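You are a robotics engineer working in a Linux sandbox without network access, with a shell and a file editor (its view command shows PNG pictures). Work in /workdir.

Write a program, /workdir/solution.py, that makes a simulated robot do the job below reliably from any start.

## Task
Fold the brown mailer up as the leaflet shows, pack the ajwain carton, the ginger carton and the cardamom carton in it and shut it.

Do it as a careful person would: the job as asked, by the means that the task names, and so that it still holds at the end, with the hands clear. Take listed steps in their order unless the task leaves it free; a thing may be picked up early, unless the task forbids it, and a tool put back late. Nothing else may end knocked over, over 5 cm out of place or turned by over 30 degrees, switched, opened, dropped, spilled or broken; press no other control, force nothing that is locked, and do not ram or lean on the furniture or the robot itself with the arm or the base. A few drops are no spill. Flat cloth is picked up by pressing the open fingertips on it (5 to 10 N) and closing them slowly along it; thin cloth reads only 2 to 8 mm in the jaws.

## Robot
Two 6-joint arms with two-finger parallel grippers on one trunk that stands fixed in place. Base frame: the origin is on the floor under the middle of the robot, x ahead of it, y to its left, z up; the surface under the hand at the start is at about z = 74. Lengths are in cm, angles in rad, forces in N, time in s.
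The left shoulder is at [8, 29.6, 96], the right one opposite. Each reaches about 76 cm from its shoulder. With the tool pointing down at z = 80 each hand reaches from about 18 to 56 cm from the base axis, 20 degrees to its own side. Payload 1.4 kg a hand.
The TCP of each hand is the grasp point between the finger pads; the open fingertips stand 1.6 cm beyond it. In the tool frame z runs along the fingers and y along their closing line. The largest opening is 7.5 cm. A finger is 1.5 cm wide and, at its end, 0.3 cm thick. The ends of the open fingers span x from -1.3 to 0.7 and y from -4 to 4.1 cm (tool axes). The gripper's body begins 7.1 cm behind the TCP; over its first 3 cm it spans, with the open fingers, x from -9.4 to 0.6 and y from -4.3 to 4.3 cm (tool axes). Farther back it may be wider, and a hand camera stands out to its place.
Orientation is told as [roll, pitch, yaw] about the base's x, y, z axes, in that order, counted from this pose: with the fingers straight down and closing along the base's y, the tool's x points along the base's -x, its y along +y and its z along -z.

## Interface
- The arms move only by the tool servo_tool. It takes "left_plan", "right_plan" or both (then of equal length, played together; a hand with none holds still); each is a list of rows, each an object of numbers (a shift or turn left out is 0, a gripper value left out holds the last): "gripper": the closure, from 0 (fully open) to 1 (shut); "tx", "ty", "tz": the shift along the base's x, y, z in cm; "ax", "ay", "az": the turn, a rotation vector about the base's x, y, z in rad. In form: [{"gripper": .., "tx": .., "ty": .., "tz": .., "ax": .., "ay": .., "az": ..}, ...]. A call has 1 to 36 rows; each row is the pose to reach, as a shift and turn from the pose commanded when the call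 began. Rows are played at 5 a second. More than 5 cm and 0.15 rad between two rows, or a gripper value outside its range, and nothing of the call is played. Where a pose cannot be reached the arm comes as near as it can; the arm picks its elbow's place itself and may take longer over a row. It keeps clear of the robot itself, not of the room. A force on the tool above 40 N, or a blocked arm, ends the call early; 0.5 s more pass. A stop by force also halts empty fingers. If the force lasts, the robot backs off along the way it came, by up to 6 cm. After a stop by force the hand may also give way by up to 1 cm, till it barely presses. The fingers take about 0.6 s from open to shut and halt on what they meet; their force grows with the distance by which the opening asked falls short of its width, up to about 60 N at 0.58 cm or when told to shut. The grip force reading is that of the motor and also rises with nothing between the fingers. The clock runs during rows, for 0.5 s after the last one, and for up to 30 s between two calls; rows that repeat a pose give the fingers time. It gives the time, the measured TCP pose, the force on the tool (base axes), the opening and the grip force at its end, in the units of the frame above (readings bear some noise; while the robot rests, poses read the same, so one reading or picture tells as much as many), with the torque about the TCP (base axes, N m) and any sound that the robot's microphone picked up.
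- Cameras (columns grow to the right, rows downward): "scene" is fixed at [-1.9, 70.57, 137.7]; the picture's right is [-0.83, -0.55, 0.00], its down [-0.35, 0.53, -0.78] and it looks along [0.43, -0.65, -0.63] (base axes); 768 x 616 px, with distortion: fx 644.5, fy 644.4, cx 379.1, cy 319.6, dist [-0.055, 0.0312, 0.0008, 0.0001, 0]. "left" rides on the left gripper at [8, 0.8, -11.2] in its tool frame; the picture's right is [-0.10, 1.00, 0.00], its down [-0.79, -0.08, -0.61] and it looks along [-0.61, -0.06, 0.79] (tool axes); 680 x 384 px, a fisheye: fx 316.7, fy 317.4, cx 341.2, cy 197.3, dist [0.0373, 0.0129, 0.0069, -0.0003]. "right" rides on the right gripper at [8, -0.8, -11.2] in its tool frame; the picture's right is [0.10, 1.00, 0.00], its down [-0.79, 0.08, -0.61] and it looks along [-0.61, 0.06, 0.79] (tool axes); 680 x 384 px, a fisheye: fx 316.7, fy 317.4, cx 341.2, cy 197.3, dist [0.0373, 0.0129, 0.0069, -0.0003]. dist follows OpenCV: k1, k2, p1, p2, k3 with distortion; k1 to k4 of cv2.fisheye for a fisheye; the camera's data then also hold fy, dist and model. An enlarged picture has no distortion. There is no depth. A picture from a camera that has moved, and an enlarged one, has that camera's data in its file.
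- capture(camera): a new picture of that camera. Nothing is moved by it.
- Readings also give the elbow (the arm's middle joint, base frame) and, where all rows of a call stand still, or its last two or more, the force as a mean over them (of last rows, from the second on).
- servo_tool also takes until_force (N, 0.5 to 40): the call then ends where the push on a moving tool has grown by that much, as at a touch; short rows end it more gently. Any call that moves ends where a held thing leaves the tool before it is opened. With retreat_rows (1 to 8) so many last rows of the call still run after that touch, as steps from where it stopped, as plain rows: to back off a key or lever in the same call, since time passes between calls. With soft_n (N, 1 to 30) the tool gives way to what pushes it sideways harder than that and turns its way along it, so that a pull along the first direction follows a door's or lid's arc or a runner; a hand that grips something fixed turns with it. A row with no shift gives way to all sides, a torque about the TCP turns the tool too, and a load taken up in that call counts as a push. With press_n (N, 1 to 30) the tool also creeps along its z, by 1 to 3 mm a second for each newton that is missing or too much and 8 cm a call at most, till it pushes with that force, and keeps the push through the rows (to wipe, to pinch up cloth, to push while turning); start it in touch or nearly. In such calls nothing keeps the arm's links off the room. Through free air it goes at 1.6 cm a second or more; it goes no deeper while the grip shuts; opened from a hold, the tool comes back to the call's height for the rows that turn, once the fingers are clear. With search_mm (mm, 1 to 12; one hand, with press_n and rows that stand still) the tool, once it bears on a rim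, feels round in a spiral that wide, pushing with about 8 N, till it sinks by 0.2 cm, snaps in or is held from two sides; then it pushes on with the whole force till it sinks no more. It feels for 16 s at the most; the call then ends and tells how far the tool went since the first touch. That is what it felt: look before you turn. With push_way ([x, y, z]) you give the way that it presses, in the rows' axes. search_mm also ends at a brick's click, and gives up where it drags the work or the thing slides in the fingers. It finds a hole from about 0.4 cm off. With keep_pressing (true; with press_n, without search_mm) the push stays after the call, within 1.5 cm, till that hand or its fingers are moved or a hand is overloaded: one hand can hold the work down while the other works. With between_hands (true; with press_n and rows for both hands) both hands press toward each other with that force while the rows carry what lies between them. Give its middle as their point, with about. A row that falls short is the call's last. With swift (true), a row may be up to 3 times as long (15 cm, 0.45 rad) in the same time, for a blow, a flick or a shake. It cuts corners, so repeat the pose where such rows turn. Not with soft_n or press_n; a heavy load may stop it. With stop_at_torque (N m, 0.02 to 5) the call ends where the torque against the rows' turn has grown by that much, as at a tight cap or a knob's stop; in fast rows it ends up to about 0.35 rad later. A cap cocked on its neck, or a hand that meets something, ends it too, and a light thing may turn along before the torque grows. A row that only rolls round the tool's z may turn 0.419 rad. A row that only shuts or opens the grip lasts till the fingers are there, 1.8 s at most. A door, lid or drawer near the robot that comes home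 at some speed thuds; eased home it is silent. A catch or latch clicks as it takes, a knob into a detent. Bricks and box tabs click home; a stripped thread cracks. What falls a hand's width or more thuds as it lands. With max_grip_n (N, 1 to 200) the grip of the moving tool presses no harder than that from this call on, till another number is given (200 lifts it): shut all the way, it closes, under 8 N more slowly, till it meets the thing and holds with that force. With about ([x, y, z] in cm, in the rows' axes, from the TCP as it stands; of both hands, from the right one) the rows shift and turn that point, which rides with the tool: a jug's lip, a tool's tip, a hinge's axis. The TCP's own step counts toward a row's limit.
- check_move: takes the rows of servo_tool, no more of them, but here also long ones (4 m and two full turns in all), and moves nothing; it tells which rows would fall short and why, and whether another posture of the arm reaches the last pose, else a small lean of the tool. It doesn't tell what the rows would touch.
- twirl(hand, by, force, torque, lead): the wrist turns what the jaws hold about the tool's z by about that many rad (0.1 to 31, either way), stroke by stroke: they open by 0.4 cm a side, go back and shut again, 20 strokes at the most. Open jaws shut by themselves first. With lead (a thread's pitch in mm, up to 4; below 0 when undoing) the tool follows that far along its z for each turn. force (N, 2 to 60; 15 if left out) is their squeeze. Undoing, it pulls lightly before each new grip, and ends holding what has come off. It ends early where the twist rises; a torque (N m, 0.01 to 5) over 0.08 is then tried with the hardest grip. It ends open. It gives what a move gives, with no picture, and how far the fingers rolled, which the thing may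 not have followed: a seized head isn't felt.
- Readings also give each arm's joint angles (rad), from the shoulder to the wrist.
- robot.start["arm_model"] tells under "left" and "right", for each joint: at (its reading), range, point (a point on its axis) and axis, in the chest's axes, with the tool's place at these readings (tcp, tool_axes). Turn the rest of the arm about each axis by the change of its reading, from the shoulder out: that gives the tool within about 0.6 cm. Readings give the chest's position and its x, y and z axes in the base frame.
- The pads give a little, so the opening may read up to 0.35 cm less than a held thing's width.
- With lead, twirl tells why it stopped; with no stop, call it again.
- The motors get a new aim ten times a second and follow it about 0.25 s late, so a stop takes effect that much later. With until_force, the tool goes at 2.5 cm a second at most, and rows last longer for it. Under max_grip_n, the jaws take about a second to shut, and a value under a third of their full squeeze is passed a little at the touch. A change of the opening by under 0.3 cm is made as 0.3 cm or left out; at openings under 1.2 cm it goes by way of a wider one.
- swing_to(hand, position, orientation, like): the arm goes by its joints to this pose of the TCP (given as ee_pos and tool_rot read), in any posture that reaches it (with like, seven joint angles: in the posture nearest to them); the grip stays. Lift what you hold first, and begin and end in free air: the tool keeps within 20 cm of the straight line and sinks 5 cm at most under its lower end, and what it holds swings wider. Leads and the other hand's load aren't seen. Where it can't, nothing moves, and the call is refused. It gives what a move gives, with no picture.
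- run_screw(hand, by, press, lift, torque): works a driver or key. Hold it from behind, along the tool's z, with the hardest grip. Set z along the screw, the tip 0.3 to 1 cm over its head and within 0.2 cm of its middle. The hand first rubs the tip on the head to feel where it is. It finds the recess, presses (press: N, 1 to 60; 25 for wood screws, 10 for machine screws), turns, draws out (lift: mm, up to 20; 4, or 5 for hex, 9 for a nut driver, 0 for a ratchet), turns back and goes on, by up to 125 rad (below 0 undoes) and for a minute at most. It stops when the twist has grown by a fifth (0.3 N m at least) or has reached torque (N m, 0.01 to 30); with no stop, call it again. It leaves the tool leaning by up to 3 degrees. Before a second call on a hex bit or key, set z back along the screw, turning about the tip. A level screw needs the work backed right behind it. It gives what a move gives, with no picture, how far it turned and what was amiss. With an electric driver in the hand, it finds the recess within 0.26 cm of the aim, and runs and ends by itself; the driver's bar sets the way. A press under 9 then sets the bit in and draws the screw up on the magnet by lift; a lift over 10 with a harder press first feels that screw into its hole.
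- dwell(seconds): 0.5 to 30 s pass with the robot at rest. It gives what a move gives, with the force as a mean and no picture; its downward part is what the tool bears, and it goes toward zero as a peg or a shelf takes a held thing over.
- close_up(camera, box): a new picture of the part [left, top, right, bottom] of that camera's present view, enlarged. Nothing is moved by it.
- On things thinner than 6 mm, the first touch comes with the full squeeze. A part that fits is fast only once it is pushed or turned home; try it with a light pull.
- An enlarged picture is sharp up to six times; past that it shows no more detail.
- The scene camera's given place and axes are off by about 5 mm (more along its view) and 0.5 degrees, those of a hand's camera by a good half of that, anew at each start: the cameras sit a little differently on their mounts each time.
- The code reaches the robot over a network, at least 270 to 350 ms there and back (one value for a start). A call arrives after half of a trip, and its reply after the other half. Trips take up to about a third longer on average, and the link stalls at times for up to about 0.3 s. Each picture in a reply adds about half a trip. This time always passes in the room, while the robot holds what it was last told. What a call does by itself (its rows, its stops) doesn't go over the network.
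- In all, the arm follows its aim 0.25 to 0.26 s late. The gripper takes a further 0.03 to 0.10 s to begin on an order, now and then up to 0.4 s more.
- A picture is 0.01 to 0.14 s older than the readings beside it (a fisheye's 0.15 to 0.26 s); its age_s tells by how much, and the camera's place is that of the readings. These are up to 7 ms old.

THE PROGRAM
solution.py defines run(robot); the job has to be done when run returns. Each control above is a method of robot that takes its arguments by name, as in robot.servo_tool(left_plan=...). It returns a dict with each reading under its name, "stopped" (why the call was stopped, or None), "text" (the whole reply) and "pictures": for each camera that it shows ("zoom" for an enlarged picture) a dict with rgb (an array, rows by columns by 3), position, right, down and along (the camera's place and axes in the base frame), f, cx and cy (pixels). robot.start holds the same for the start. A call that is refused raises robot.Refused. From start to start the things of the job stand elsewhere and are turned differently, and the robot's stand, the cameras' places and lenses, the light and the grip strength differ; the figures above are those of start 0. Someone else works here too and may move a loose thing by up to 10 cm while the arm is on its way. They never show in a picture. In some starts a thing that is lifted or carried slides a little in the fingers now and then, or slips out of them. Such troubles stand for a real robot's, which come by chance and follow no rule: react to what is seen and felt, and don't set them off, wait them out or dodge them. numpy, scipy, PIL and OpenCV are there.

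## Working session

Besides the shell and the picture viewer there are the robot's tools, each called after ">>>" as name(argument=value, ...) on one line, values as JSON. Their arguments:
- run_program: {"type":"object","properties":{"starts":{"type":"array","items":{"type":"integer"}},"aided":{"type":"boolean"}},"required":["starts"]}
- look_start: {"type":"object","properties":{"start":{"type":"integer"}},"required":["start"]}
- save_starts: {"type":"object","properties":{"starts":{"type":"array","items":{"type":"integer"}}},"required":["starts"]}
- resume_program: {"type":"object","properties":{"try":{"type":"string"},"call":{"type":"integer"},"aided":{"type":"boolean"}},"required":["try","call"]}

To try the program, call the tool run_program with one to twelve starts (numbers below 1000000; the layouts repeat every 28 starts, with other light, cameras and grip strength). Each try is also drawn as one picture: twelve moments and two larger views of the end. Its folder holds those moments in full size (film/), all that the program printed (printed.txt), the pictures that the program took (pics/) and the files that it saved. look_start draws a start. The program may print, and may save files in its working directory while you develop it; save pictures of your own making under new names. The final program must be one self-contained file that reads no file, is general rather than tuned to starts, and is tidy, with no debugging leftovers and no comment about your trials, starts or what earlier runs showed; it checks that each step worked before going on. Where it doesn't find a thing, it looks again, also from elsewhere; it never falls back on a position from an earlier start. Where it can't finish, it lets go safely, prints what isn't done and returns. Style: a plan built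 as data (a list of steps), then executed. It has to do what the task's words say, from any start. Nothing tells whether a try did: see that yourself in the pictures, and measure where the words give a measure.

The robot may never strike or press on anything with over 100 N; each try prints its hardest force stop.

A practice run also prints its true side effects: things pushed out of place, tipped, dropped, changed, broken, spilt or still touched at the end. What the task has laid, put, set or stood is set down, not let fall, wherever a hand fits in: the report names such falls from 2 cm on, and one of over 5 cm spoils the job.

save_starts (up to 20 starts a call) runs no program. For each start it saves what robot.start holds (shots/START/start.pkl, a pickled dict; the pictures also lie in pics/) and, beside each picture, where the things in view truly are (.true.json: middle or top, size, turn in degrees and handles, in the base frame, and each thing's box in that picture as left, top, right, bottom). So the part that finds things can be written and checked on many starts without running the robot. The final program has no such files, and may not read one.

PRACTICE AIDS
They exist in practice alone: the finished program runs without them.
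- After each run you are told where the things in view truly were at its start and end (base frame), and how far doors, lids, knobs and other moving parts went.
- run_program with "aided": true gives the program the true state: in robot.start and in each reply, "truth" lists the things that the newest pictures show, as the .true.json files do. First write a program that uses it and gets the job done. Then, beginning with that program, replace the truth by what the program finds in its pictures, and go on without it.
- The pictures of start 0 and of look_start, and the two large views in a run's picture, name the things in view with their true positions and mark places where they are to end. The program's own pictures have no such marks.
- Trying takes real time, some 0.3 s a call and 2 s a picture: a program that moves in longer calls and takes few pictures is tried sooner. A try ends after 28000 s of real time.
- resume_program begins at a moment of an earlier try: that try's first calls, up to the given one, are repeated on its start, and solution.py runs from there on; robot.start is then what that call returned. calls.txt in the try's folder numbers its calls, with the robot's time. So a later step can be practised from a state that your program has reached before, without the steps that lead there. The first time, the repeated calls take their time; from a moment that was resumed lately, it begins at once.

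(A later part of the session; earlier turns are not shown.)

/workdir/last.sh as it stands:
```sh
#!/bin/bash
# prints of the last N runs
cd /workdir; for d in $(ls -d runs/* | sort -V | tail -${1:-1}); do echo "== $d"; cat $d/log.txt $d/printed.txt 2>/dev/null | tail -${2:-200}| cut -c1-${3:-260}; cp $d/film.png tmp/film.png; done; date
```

>>> run_program(starts=[23], aided=true)

```text
start 23: the program ran to its end; ended at 51 s after 32 calls; force stops 0; side effects: none; picture: runs/024_start23/film.png
truly, at the start (base frame, cm): brown mailer middle [43.7, -6.1, 74.1], turned -81.0 degrees; ajwain carton middle [53.4, 18.2, 74.8], turned 136.0 degrees; brown mailer inside top [44.1, -6.0, 74.3], turned -81.0 degrees; ginger carton middle [44.7, 37.7, 74.8], turned 56.0 degrees; cardamom carton middle [42.5, -41.9, 74.8], turned -119.0 degrees; brown mailer left front ear middle [32.7, 4.3, 74.1], turned to -0.0 degrees (shut 90.0, open 0.0); brown mailer left inner wall middle [40.3, 15.1, 74.1], turned to 0.0 degrees (shut 90.0, open 0.0); brown mailer left wall top middle [40.9, 11.2, 74.1], turned to 0.0 degrees (shut 90.0, open 0.0); brown mailer left outer wall middle [41.6, 7.3, 74.1], turned to -0.0 degrees (shut 90.0, open 0.0); brown mailer front wall middle [34.6, -7.6, 74.1], turned to 0.0 degrees (shut 90.0, open 0.0); brown mailer right front ear middle [36.6, -19.4, 74.1], turned to -0.0 degrees (shut 90.0, open 0.0); brown mailer right outer wall middle [45.9, -19.4, 74.1], turned to -0.0 degrees (shut 90.0, open 0.0); brown mailer left back ear middle [50.8, 7.3, 74.1], turned to 0.0 degrees (shut 90.0, open 0.0); brown mailer right wall top middle [46.6, -23.3, 74.1], turned to 0.0 degrees (shut 90.0, open 0.0); brown mailer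 right inner wall middle [47.2, -27.2, 74.1], turned to 0.0 degrees (shut 90.0, open 0.0); brown mailer back wall middle [52.9, -4.6, 74.1], turned to -0.0 degrees (shut 90.0, open 0.0)
truly, at the end (base frame, cm): brown mailer middle [43.7, -6.1, 74.1], turned -81.0 degrees; ajwain carton middle [53.4, 18.2, 74.8], turned 136.0 degrees; brown mailer inside top [44.1, -6.0, 74.3], turned -81.0 degrees; ginger carton middle [44.7, 37.7, 74.8], turned 56.0 degrees; cardamom carton middle [42.5, -41.9, 74.8], turned -119.0 degrees; brown mailer right inner wall middle [47.2, -27.2, 74.1], turned to 0.0 degrees (shut 90.0, open 0.0); brown mailer right front ear middle [36.6, -19.4, 74.1], turned to -0.0 degrees (shut 90.0, open 0.0); brown mailer right wall top middle [46.6, -23.3, 74.1], turned to 0.0 degrees (shut 90.0, open 0.0); brown mailer right outer wall middle [45.9, -19.4, 74.1], turned to -0.0 degrees (shut 90.0, open 0.0); brown mailer left inner wall middle [40.3, 15.1, 74.1], turned to 0.0 degrees (shut 90.0, open 0.0); brown mailer left wall top middle [40.9, 11.2, 74.1], turned to 0.0 degrees (shut 90.0, open 0.0); brown mailer front wall middle [34.6, -7.6, 74.1], turned to 0.0 degrees (shut 90.0, open 0.0); brown mailer right back ear middle [54.7, -16.4, 74.1], turned to 0.0 degrees (shut 90.0, open 0.0); brown mailer left outer wall middle [41.6, 7.3, 74.1], turned to -0.0 degrees (shut 90.0, open 0.0); brown mailer left front ear middle [32.7, 4.3, 74.1], turned to -0.0 degrees (shut 90.0, open 0.0); brown mailer left back ear middle [50.8, 7.3, 74.1], turned to 0.0 degrees (shut 90.0, open 0.0)
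truly, parts that move: brown mailer left front ear turns from 90 (shut) to 0 (open) degrees: -0 at the start, -0 to -0 on the way, -0 at the end; brown mailer left inner wall turns from 90 (shut) to 0 (open) degrees: 0 at the start, 0 to 0 on the way, 0 at the end; brown mailer left wall top turns from 90 (shut) to 0 (open) degrees: 0 at the start, 0 to 0 on the way, 0 at the end; brown mailer left outer wall turns from 90 (shut) to 0 (open) degrees: -0 at the start, -0 to -0 on the way, -0 at the end; brown mailer front wall turns from 90 (shut) to 0 (open) degrees: 0 at the start, 0 to 0 on the way, 0 at the end; brown mailer right front ear turns from 90 (shut) to 0 (open) degrees: -0 at the start, -0 to -0 on the way, -0 at the end; brown mailer right outer wall turns from 90 (shut) to 0 (open) degrees: -0 at the start, -0 to -0 on the way, -0 at the end; brown mailer left back ear turns from 90 (shut) to 0 (open) degrees: 0 at the start, 0 to 0 on the way, 0 at the end
```

```bash
cd /workdir && ./last.sh; tail -3 runs/$(ls runs | tail -1)/calls.txt | cut -c1-200
```

```text
== runs/024_start23
[0] survey  call 0 t=0
view left 202 0.83 [-0.9 -0.3  0.1] [2.2 0.3 3.4]
view left 151 0.92 [-1.2 -0.2 -0.1] [3.9 2.2 3.3]
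view left 168 0.81 [-0.4 -0.6  0.3] [2.4 2.8 2.8]
view left 183 0.71 [-0.1 -0.6  0.2] [1.5 3.8 3. ]
view left 157 0.77 [-0.2 -0.6 -0.3] [ 2.  -0.5  3.6]
view left 153 0.95 [-0.2 -0.1 -0.5] [1.1 1.  3.1]
view right 202 0.81 [-0.7 -1.1 -0.1] [1.9 0.3 2.8]
view right 184 0.8 [-0.2 -1.  -0.3] [1.3 0.5 2.9]
view right 182 0.66 [-0.2 -0.7 -0.6] [2.3 0.7 2.5]
view right 148 0.95 [-0.1 -0.5 -0.1] [ 0.6 -0.3  2.7]
view right 169 0.84 [-0.5 -0.8 -0.2] [ 1.7 -1.7  2.4]
view right 164 0.62 [-0.6 -0.7 -0.4] [ 1.  -2.7  2.4]
view right 185 0.84 [-0.6 -0.9  0.1] [-0.4  1.3  3.1]
view right 161 0.95 [-1.  -1.2 -0. ] [ 0.1 -0.1  3.6]
calib [2.8 5.5 1.1 1.2 2.  3.7 1.9 2.9 2.4 3.4 1.1 2.3 2.1 1.9]
left [ 0.4  0.8 -1.   1.7  2.   3.7] [-0.2  0.2  0. ] [-0.25  0.22  0.16]
right [-0.4  0.6  0.3  0.5 -1.7 -3.5] [-0.1 -0.3 -0.2] [0.09 0.17 0.03]
  end M0.0,0.0 y0 |l -43.5,-3.0,22.3 e0.1,0.0,0.0 P-0,-0,-1 |r 28.1,-14.3,21.7 e0.0,0.0,-0.2 P-0,0,1
[1] lay_across  call 31 t=48
FAIL Trouble('the left hand cannot reach [51.  3. 86.]')
  fail
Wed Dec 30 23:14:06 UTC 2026
30 44.7 s capture
31 47.7 s servo_tool
32 50.7 s close_up
```

```bash
cd /workdir && ls && ls src runs | head -80 && wc -l src/*.py && cat mk.py last.sh
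```

```text
__pycache__
exp
last.sh
mk.py
mk.sh
pics
runs
shots
solution.py
src
start0
tmp
runs:
003_start1
004_start10
005_start10
006_start10
007_start23
008_start23
009_start10
010_start17
011_start5
012_start10
013_start10
014_start5
015_start10
016_start23
017_start23
018_start23
019_start10
020_start10
021_start10
022_start10
022_start19
023_start10
023_start19
024_start23

src:
base.py
dev.py
job.py
model.py
plan.py
vision.py
  207 src/base.py
   84 src/dev.py
  245 src/job.py
   97 src/model.py
    3 src/plan.py
  144 src/vision.py
  780 total
#!/usr/bin/env python3
"""mk.py [stop] | mk.py run step [stop] : builds the development solution.py"""
import sys,glob,base64,zlib,pickle,py_compile,os
os.chdir('/workdir'); a=sys.argv[1:]; state=None; stop=999
if len(a)>=2:
    d=sorted(glob.glob('runs/*'))[-1] if a[0]=='-' else glob.glob(f'runs/*{a[0]}*')[-1] if '_' in a[0] else glob.glob(f'runs/{int(a[0]):03d}_*')[0]
    raw=open(f'{d}/ck{a[1]}.pkl','rb').read(); state=base64.b64encode(zlib.compress(raw)).decode()
    print('resume',os.path.basename(d),'call',pickle.loads(raw)[1]['n']); a=a[2:]
if a: stop=int(a[0])
src=''.join(open(f'src/{f}.py').read() for f in('base','model','vision','job','plan','dev'))
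open('solution.py','w').write(src+f'STATE={state!r}\nSTOP={stop}\n'); py_compile.compile('solution.py',doraise=True)
#!/bin/bash
# prints of the last N runs
cd /workdir; for d in $(ls -d runs/* | sort -V | tail -${1:-1}); do echo "== $d"; cat $d/log.txt $d/printed.txt 2>/dev/null | tail -${2:-200}| cut -c1-${3:-260}; cp $d/film.png tmp/film.png; done; date
```

```bash
cd /workdir && cat src/base.py src/model.py
```

```text
import copy

import cv2
import numpy as np
from scipy.optimize import least_squares
from scipy.spatial.transform import Rotation as Rot

# ---- Small geometry (cm, N; angles in degrees where a name ends in d or the plan gives them) ----
HANDS = ('left', 'right')
SIDE = {'left': 1, 'right': -1}
OTHER = {'left': 'right', 'right': 'left'}
UP = np.array([0, 0, 1.0])
DOWN = np.diag([-1.0, 1.0, -1.0])
norm = np.linalg.norm


class Trouble(Exception):
    """A step did not work."""


def vec(*a): return np.array(a, float)
def unit(v): return np.asarray(v, float) / norm(v)
def turn(v): return cv2.Rodrigues(np.asarray(v, float).reshape(3, 1))[0]
def spin(deg): return turn(UP * np.radians(deg))
def rotvec(R): return Rot.from_matrix(R).as_rotvec()
def sind(a): return np.sin(np.radians(a))
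def cosd(a): return np.cos(np.radians(a))
def tand(a): return np.tan(np.radians(a))
def atand(y, x): return np.degrees(np.arctan2(y, x))
def wrap(a, period=360): return (a + period / 2) % period - period / 2


def tool(z, x):
    """The tool's axes: fingers along z, camera side toward x."""
    z = unit(z)
    x = unit(np.asarray(x, float) - z * (z @ x))
    return np.column_stack([x, np.cross(z, x), z])


# ---- The arms ----
JOINTS = [0, 1, 3, 4, 5, 6]
STIFF = vec(80, 80, 80, 12, 11, 11) * 100        # N cm / rad
RUB = vec(3, 9, 7, 5, 5, 4) / 1000               # lag of each joint from friction, rad
SAG = vec(0, 3, -3, 0, 0, 0) / 1000
FLEX = 0.2                                       # give of the links, as a share of the motors' give
TIP = vec(-0.2, 0, 1.6)                          # end of the shut fingers in the tool frame
GAPE = 7.5


class Chain:
    def __init__(self, model, chest):
        self.zero = np.array(model['at'])[JOINTS]
        self.limits = np.array(model['range'])[JOINTS]
        self.points = np.array(model['point'])[JOINTS] + chest
        self.axes = np.array([unit(model['axis'][j]) for j in JOINTS])
        self.tcp = np.array(model['tcp']) + chest
        self.R = Rot.from_matrix(np.array(model['tool_axes']).T).as_matrix()

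    def adjusted(self, x):
        """This arm with joint offsets x[:6], and its foot shifted by x[6:9] and turned by x[9:12]."""
        c, B, foot = copy.copy(self), turn(x[9:12]), self.points[0]
        c.zero, c.axes, c.R = self.zero - x[:6], self.axes @ B.T, B @ self.R
        c.points, c.tcp = ((p - foot) @ B.T + foot + x[6:9] for p in (self.points, self.tcp))
        return c

    def links(self, q):
        R, t, points, axes = np.eye(3), np.zeros(3), [], []
        for p, a, d in zip(self.points, self.axes, q - self.zero):
            points.append(R @ p + t)
            axes.append(R @ a)
            Q = turn(a * d)
            R, t = R @ Q, t + R @ (p - Q @ p)
        return R @ self.tcp + t, R @ self.R, np.array(points), np.array(axes)

    def fk(self, q): return self.links(q)[:2]

    def jac(self, q, off=np.zeros(3)):
        p, R, points, axes = self.links(q)
        return p, R, np.vstack([np.cross(axes, p + R @ off - points).T, axes.T])

    def ik(self, p, R, q, rounds=40):
        weight = vec(1, 1, 1, 20, 20, 20)
        for _ in range(rounds):
            a, B, J = self.jac(q)
            e, J = np.r_[p - a, rotvec(R @ B.T)] * weight, J * weight[:, None]
            if e @ e < 1e-4: break
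            dq = np.linalg.solve(J.T @ J + np.eye(6), J.T @ e)
            q = np.clip(q + dq * min(1, 0.4 / (np.abs(dq).max() + 1e-9)), *self.limits.T)
        return q, norm(e)


class Way:
    """A waypoint: the tool's point `off` is at p and bears on the work with f; the jaws are `gap` apart."""
    def __init__(self, p, R, gap=None, f=(0, 0, 0), off=TIP):
        self.p, self.R, self.gap, self.f, self.off = vec(*p), R, gap, vec(*f), vec(*off)

    @property
    def tcp(self): return self.p - self.R @ self.off

    def but(self, shift=(0, 0, 0), **changes):
        w = copy.copy(self)
        w.__dict__.update(changes)
        w.p, w.f = w.p + shift, vec(*w.f)
        return w

    def toward(self, o, t):
        p = self.tcp + self.R @ o.off
        return Way(p + (o.p - p) * t, turn(rotvec(o.R @ self.R.T) * t) @ self.R,
                   self.gap + (o.gap - self.gap) * t, self.f + (o.f - self.f) * t, o.off)


class Arm:
    """One arm: `told` is the kinematics that the robot reads and takes, `true` the calibrated one."""
    def __init__(self, name, start):
        self.name, self.side = name, SIDE[name]
        self.told = self.true = Chain(start['arm_model'][name], vec(*start['chest position']))
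        self.mount = np.zeros(6)
        self.read(start)
        self.rebase(self.width)

    def read(self, reply):
        get = lambda key: reply[f'{self.name}_{key}']
        self.reading = vec(*get('ee_pos')), Rot.from_euler('xyz', get('tool_rot')).as_matrix() @ DOWN
        self.q = self.told.ik(*self.reading, np.array(get('joint angles'))[JOINTS])[0]
        self.width = get('width')

    def rebase(self, gap):
        """Takes the measured pose as the commanded one."""
        self.sent, self.goal, self.loaded, self.lag = self.reading, self.q, self.q, np.zeros(6)
        p, R = self.true.fk(self.q)
        self.aim = Way(p + R @ TIP, R, gap)

    def pose(self): return self.true.fk(self.q - FLEX * (self.loaded - self.q))

    def tip(self):
        p, R = self.pose()
        return p + R @ self.aim.off

    def push(self):
        """The force of the tool on the work, from the give of the joints."""
        J, w = self.true.jac(self.q, self.aim.off)[2][:3], 1 / (STIFF * RUB)
        return np.linalg.lstsq(J.T * w[:, None], STIFF * (self.loaded - self.q) * w, rcond=None)[0]

    def reaches(self, w, margin=0.05):
        seed = vec(np.arctan2(w.p[1] - 30 * self.side, w.p[0] - 6), 0.5, 1.4, 1.0, 1.57, 0)
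        seed[4] = self.told.limits[4].mean()
        q, miss = self.true.ik(w.tcp, w.R, np.clip(seed, *self.true.limits.T), 60)
        return miss < 0.05 and np.abs(q - self.true.limits.T).min() > margin

    def rows(self, ways):
        """For each waypoint the joints' aim: led by their give under the load, and by their friction."""
        goal, before, lag, out = self.goal, self.q, self.lag, []
        for w in ways:
            goal, miss = self.true.ik(w.tcp, w.R, goal)
            if miss > 1.0: raise Trouble(f'the {self.name} hand cannot reach {np.round(w.p)}')
            give = self.true.jac(goal, w.off)[2][:3].T @ w.f / STIFF
            lag = np.clip(lag + 2 * (goal + FLEX * give - before), -RUB, RUB)
            before, loaded = goal + FLEX * give, goal + (1 + FLEX) * give
            out.append((self.told.fk(np.clip(loaded + lag + SAG, *self.told.limits.T)), w, goal, loaded, lag))
        return out


class Bot:
    def __init__(self, robot):
        self.robot, self.reply = robot, robot.start
        self.arm = {h: Arm(h, robot.start) for h in HANDS}

    def move(self, paths, step=4.0, hold=0, **options):
        """Plays waypoints, {hand: [Way, ...]}, of both hands in step with each other."""
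        now, ways = {h: self.arm[h].aim for h in paths}, {h: [] for h in paths}
        for i in range(max(map(len, paths.values()))):
            nxt = {h: p[min(i, len(p) - 1)] for h, p in paths.items()}
            nxt = {h: w.but(gap=now[h].gap) if w.gap is None else w for h, w in nxt.items()}
            n = max(max(norm(w.tcp - now[h].tcp) / step + norm(w.f - now[h].f) / 4,
                        norm(rotvec(w.R @ now[h].R.T)) / 0.12, 1) for h, w in nxt.items())
            n = int(np.ceil(n - 1e-6))
            for h in paths: ways[h] += [now[h].toward(nxt[h], (j + 1) / n) for j in range(n)]
            now = nxt
        rows = {h: self.arm[h].rows(w) for h, w in ways.items()}
        rows = {h: r + r[-1:] * hold for h, r in rows.items()}
        for i in range(0, max(map(len, rows.values())), 36):
            self.play({h: r[i:i + 36] for h, r in rows.items()}, options)

    def play(self, rows, options):
        plans = {}
        for h, part in rows.items():
            p0, R0 = self.arm[h].sent
            plans[h + '_plan'] = [
                dict(zip(('tx', 'ty', 'tz', 'ax', 'ay', 'az', 'gripper'),
                         map(float, (*(p - p0), *rotvec(R @ R0.T), np.clip(1 - w.gap / GAPE, 0, 1)))))
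                for (p, R), w, *_ in part]
        try:
            self.reply = self.robot.servo_tool(**plans, **options)
        except self.robot.Refused as why:
            raise Trouble(f'a move was refused: {why}')
        for arm in self.arm.values(): arm.read(self.reply)
        for h, part in rows.items():
            arm = self.arm[h]
            arm.sent, arm.aim, arm.goal, arm.loaded, arm.lag = part[-1]
        short = self.reply['stopped'] or [f'{k}: {v}' for k, v in self.reply.items() if 'out of reach' in k]
        if short:
            for h in rows: self.arm[h].rebase(self.arm[h].aim.gap)
            raise Trouble(f'a move ended early: {short}')

    def photo(self, camera):
        picture = self.robot.capture(camera=camera)['pictures'][camera]
        return View(picture, self.arm.get(camera))

# ---- The mailer: panels in the flat blank (u along the box, v toward the lid, cm) ----
TABLE, CARD = 74.0, 0.3
def both(half): return half + [(-u, v) for u, v in half[::-1]]
def blank():
    """name: (parent, a point of the crease, the way from the crease into the panel, outline)"""
    P = {'base': (None, None, None, both([(9.84, -5.65), (9.84, 5.65)])),
         'front': ('base', (0, -5.65), (0, -1), both([(0, -11.9), (.7, -12.2), (1, -12.9), (9.49, -12.9), (9.49, -5.65)])),
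         'back': ('base', (0, 5.65), (0, 1), both([(9.49, 5.65), (9.49, 12.96)])),
         'lid': ('back', (0, 12.96), (0, 1), both([(8.72, 12.96), (8.72, 23.91)])),
         'tuck': ('lid', (0, 23.91), (0, 1), both([(8.4, 23.91), (8.4, 28.5), (8.1, 29.5), (7.4, 30.2), (6.4, 30.5)]))}
    ear = [(9.49, 5.95), (14.45, 5.95), (14.8, 6.3), (14.8, 11.15), (12.3, 12.55), (9.49, 12.75)]
    for s, side in ((-1, 'left'), (1, 'right')):
        for name, parent, at, outline in (
                ('front ear', 'front', 9.49, [(u, -v) for u, v in ear]),
                ('back ear', 'back', 9.49, ear),
                ('outer', 'base', 9.84, [(9.84, -5.75), (17.14, -5.75), (17.14, 5.75), (9.84, 5.75)]),
                ('top', side + ' outer', 17.14, [(17.14, -5.3), (17.82, -5.3), (17.82, 5.3), (17.14, 5.3)]),
                ('inner', side + ' top', 17.82, [(17.82, -5.3), (24.85, -5.1), (24.85, 5.1), (17.82, 5.3)]),
                ('wing', 'lid', 8.72, [(8.72, 13.15), (10.5, 13.5), (12.2, 14.4), (13.8, 15.85), (15.2, 17.85), (15.2, 20.9), (8.72, 23.2)])):
            P[side + ' ' + name] = (parent, (s * at, 0), (s, 0), [(s * u, v) for u, v in outline])
    return P
PANELS = blank()

def fold(angles):
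    """Each panel's turn and shift from the flat blank, for crease angles in degrees."""
    T = {}
    for name, (parent, at, way, _) in PANELS.items():
        if parent is None:
            T[name] = np.eye(3), np.zeros(3)
            continue
        Q, c = turn(vec(way[1], -way[0], 0) * np.radians(angles.get(name, 0))), vec(*at, CARD / 2)
        R, t = T[parent]
        T[name] = R @ Q, t + R @ (c - Q @ c)
    return T

def inside(poly, pts):
    poly = np.asarray(poly); a, b = poly[:, None], np.roll(poly, -1, 0)[:, None]
    x, y = pts[:, 0], pts[:, 1]
    cut = (a[..., 1] > y) != (b[..., 1] > y)
    at = a[..., 0] + (y - a[..., 1]) * (b[..., 0] - a[..., 0]) / (b[..., 1] - a[..., 1] + 1e-12)
    return (cut & (x < at)).sum(0) % 2 == 1

def rim(poly, gap):
    """Points along an outline, and the outward normals there."""
    poly = np.asarray(poly, float); nxt = np.roll(poly, -1, 0)
    way = np.sign(np.sum(poly[:, 0] * nxt[:, 1] - poly[:, 1] * nxt[:, 0]))
    P, N = [], []
    for a, b in zip(poly, nxt):
        if norm(b - a) < 1e-6: continue
        n, d = max(1, round(norm(b - a) / gap)), unit(b - a)
        P += [a + (b - a) * (i + .5) / n for i in range(n)]; N += [(way * d[1], -way * d[0])] * n
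    return np.array(P), np.array(N)


NAMES = list(PANELS)


class RIM:
    """Points along the outlines of all panels."""
    parts = [rim(outline, 0.7) for *_, outline in PANELS.values()]
    panel = np.concatenate([[i] * len(p) for i, (p, _) in enumerate(parts)])
    point, normal = (np.pad(np.vstack(a), ((0, 0), (0, 1))) for a in zip(*parts))


class Box(dict):
    """The mailer's state: x, y and yaw of its base, and each crease's angle."""
    def __init__(self, x=0, y=0, yaw=0):
        super().__init__(dict.fromkeys(NAMES[1:], 0.0), x=x, y=y, yaw=yaw)

    def changed(self, by):
        box = copy.copy(self)
        for k, d in by.items(): box[k] += d
        return box

    @property
    def origin(self): return vec(self['x'], self['y'], TABLE)

    def panels(self):
        R = spin(self['yaw'])
        turns, shifts = map(np.array, zip(*fold(self).values()))
        return R @ turns, shifts @ R.T + self.origin

    def point(self, name, u, v, w=CARD / 2):
        R, t = (a[NAMES.index(name)] for a in self.panels())
        return R @ vec(u, v, w) + t

    def depth(self, eye, P, but=None):
        """How far each ray from the eye through P goes till it meets a panel."""
        rays = (P - eye) / norm(P - eye, axis=1)[:, None]
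        out = np.full(len(P), np.inf)
        for i, (R, t) in enumerate(zip(*self.panels())):
            e, d = (eye - t) @ R, rays @ R
            far = (CARD / 2 - e[2]) / (d[:, 2] + 1e-12)
            hit = (far > 0) & inside(PANELS[NAMES[i]][3], e[:2] + d[:, :2] * far[:, None])
            out = np.where(hit & (but != i), np.minimum(out, far), out)
        return out
```

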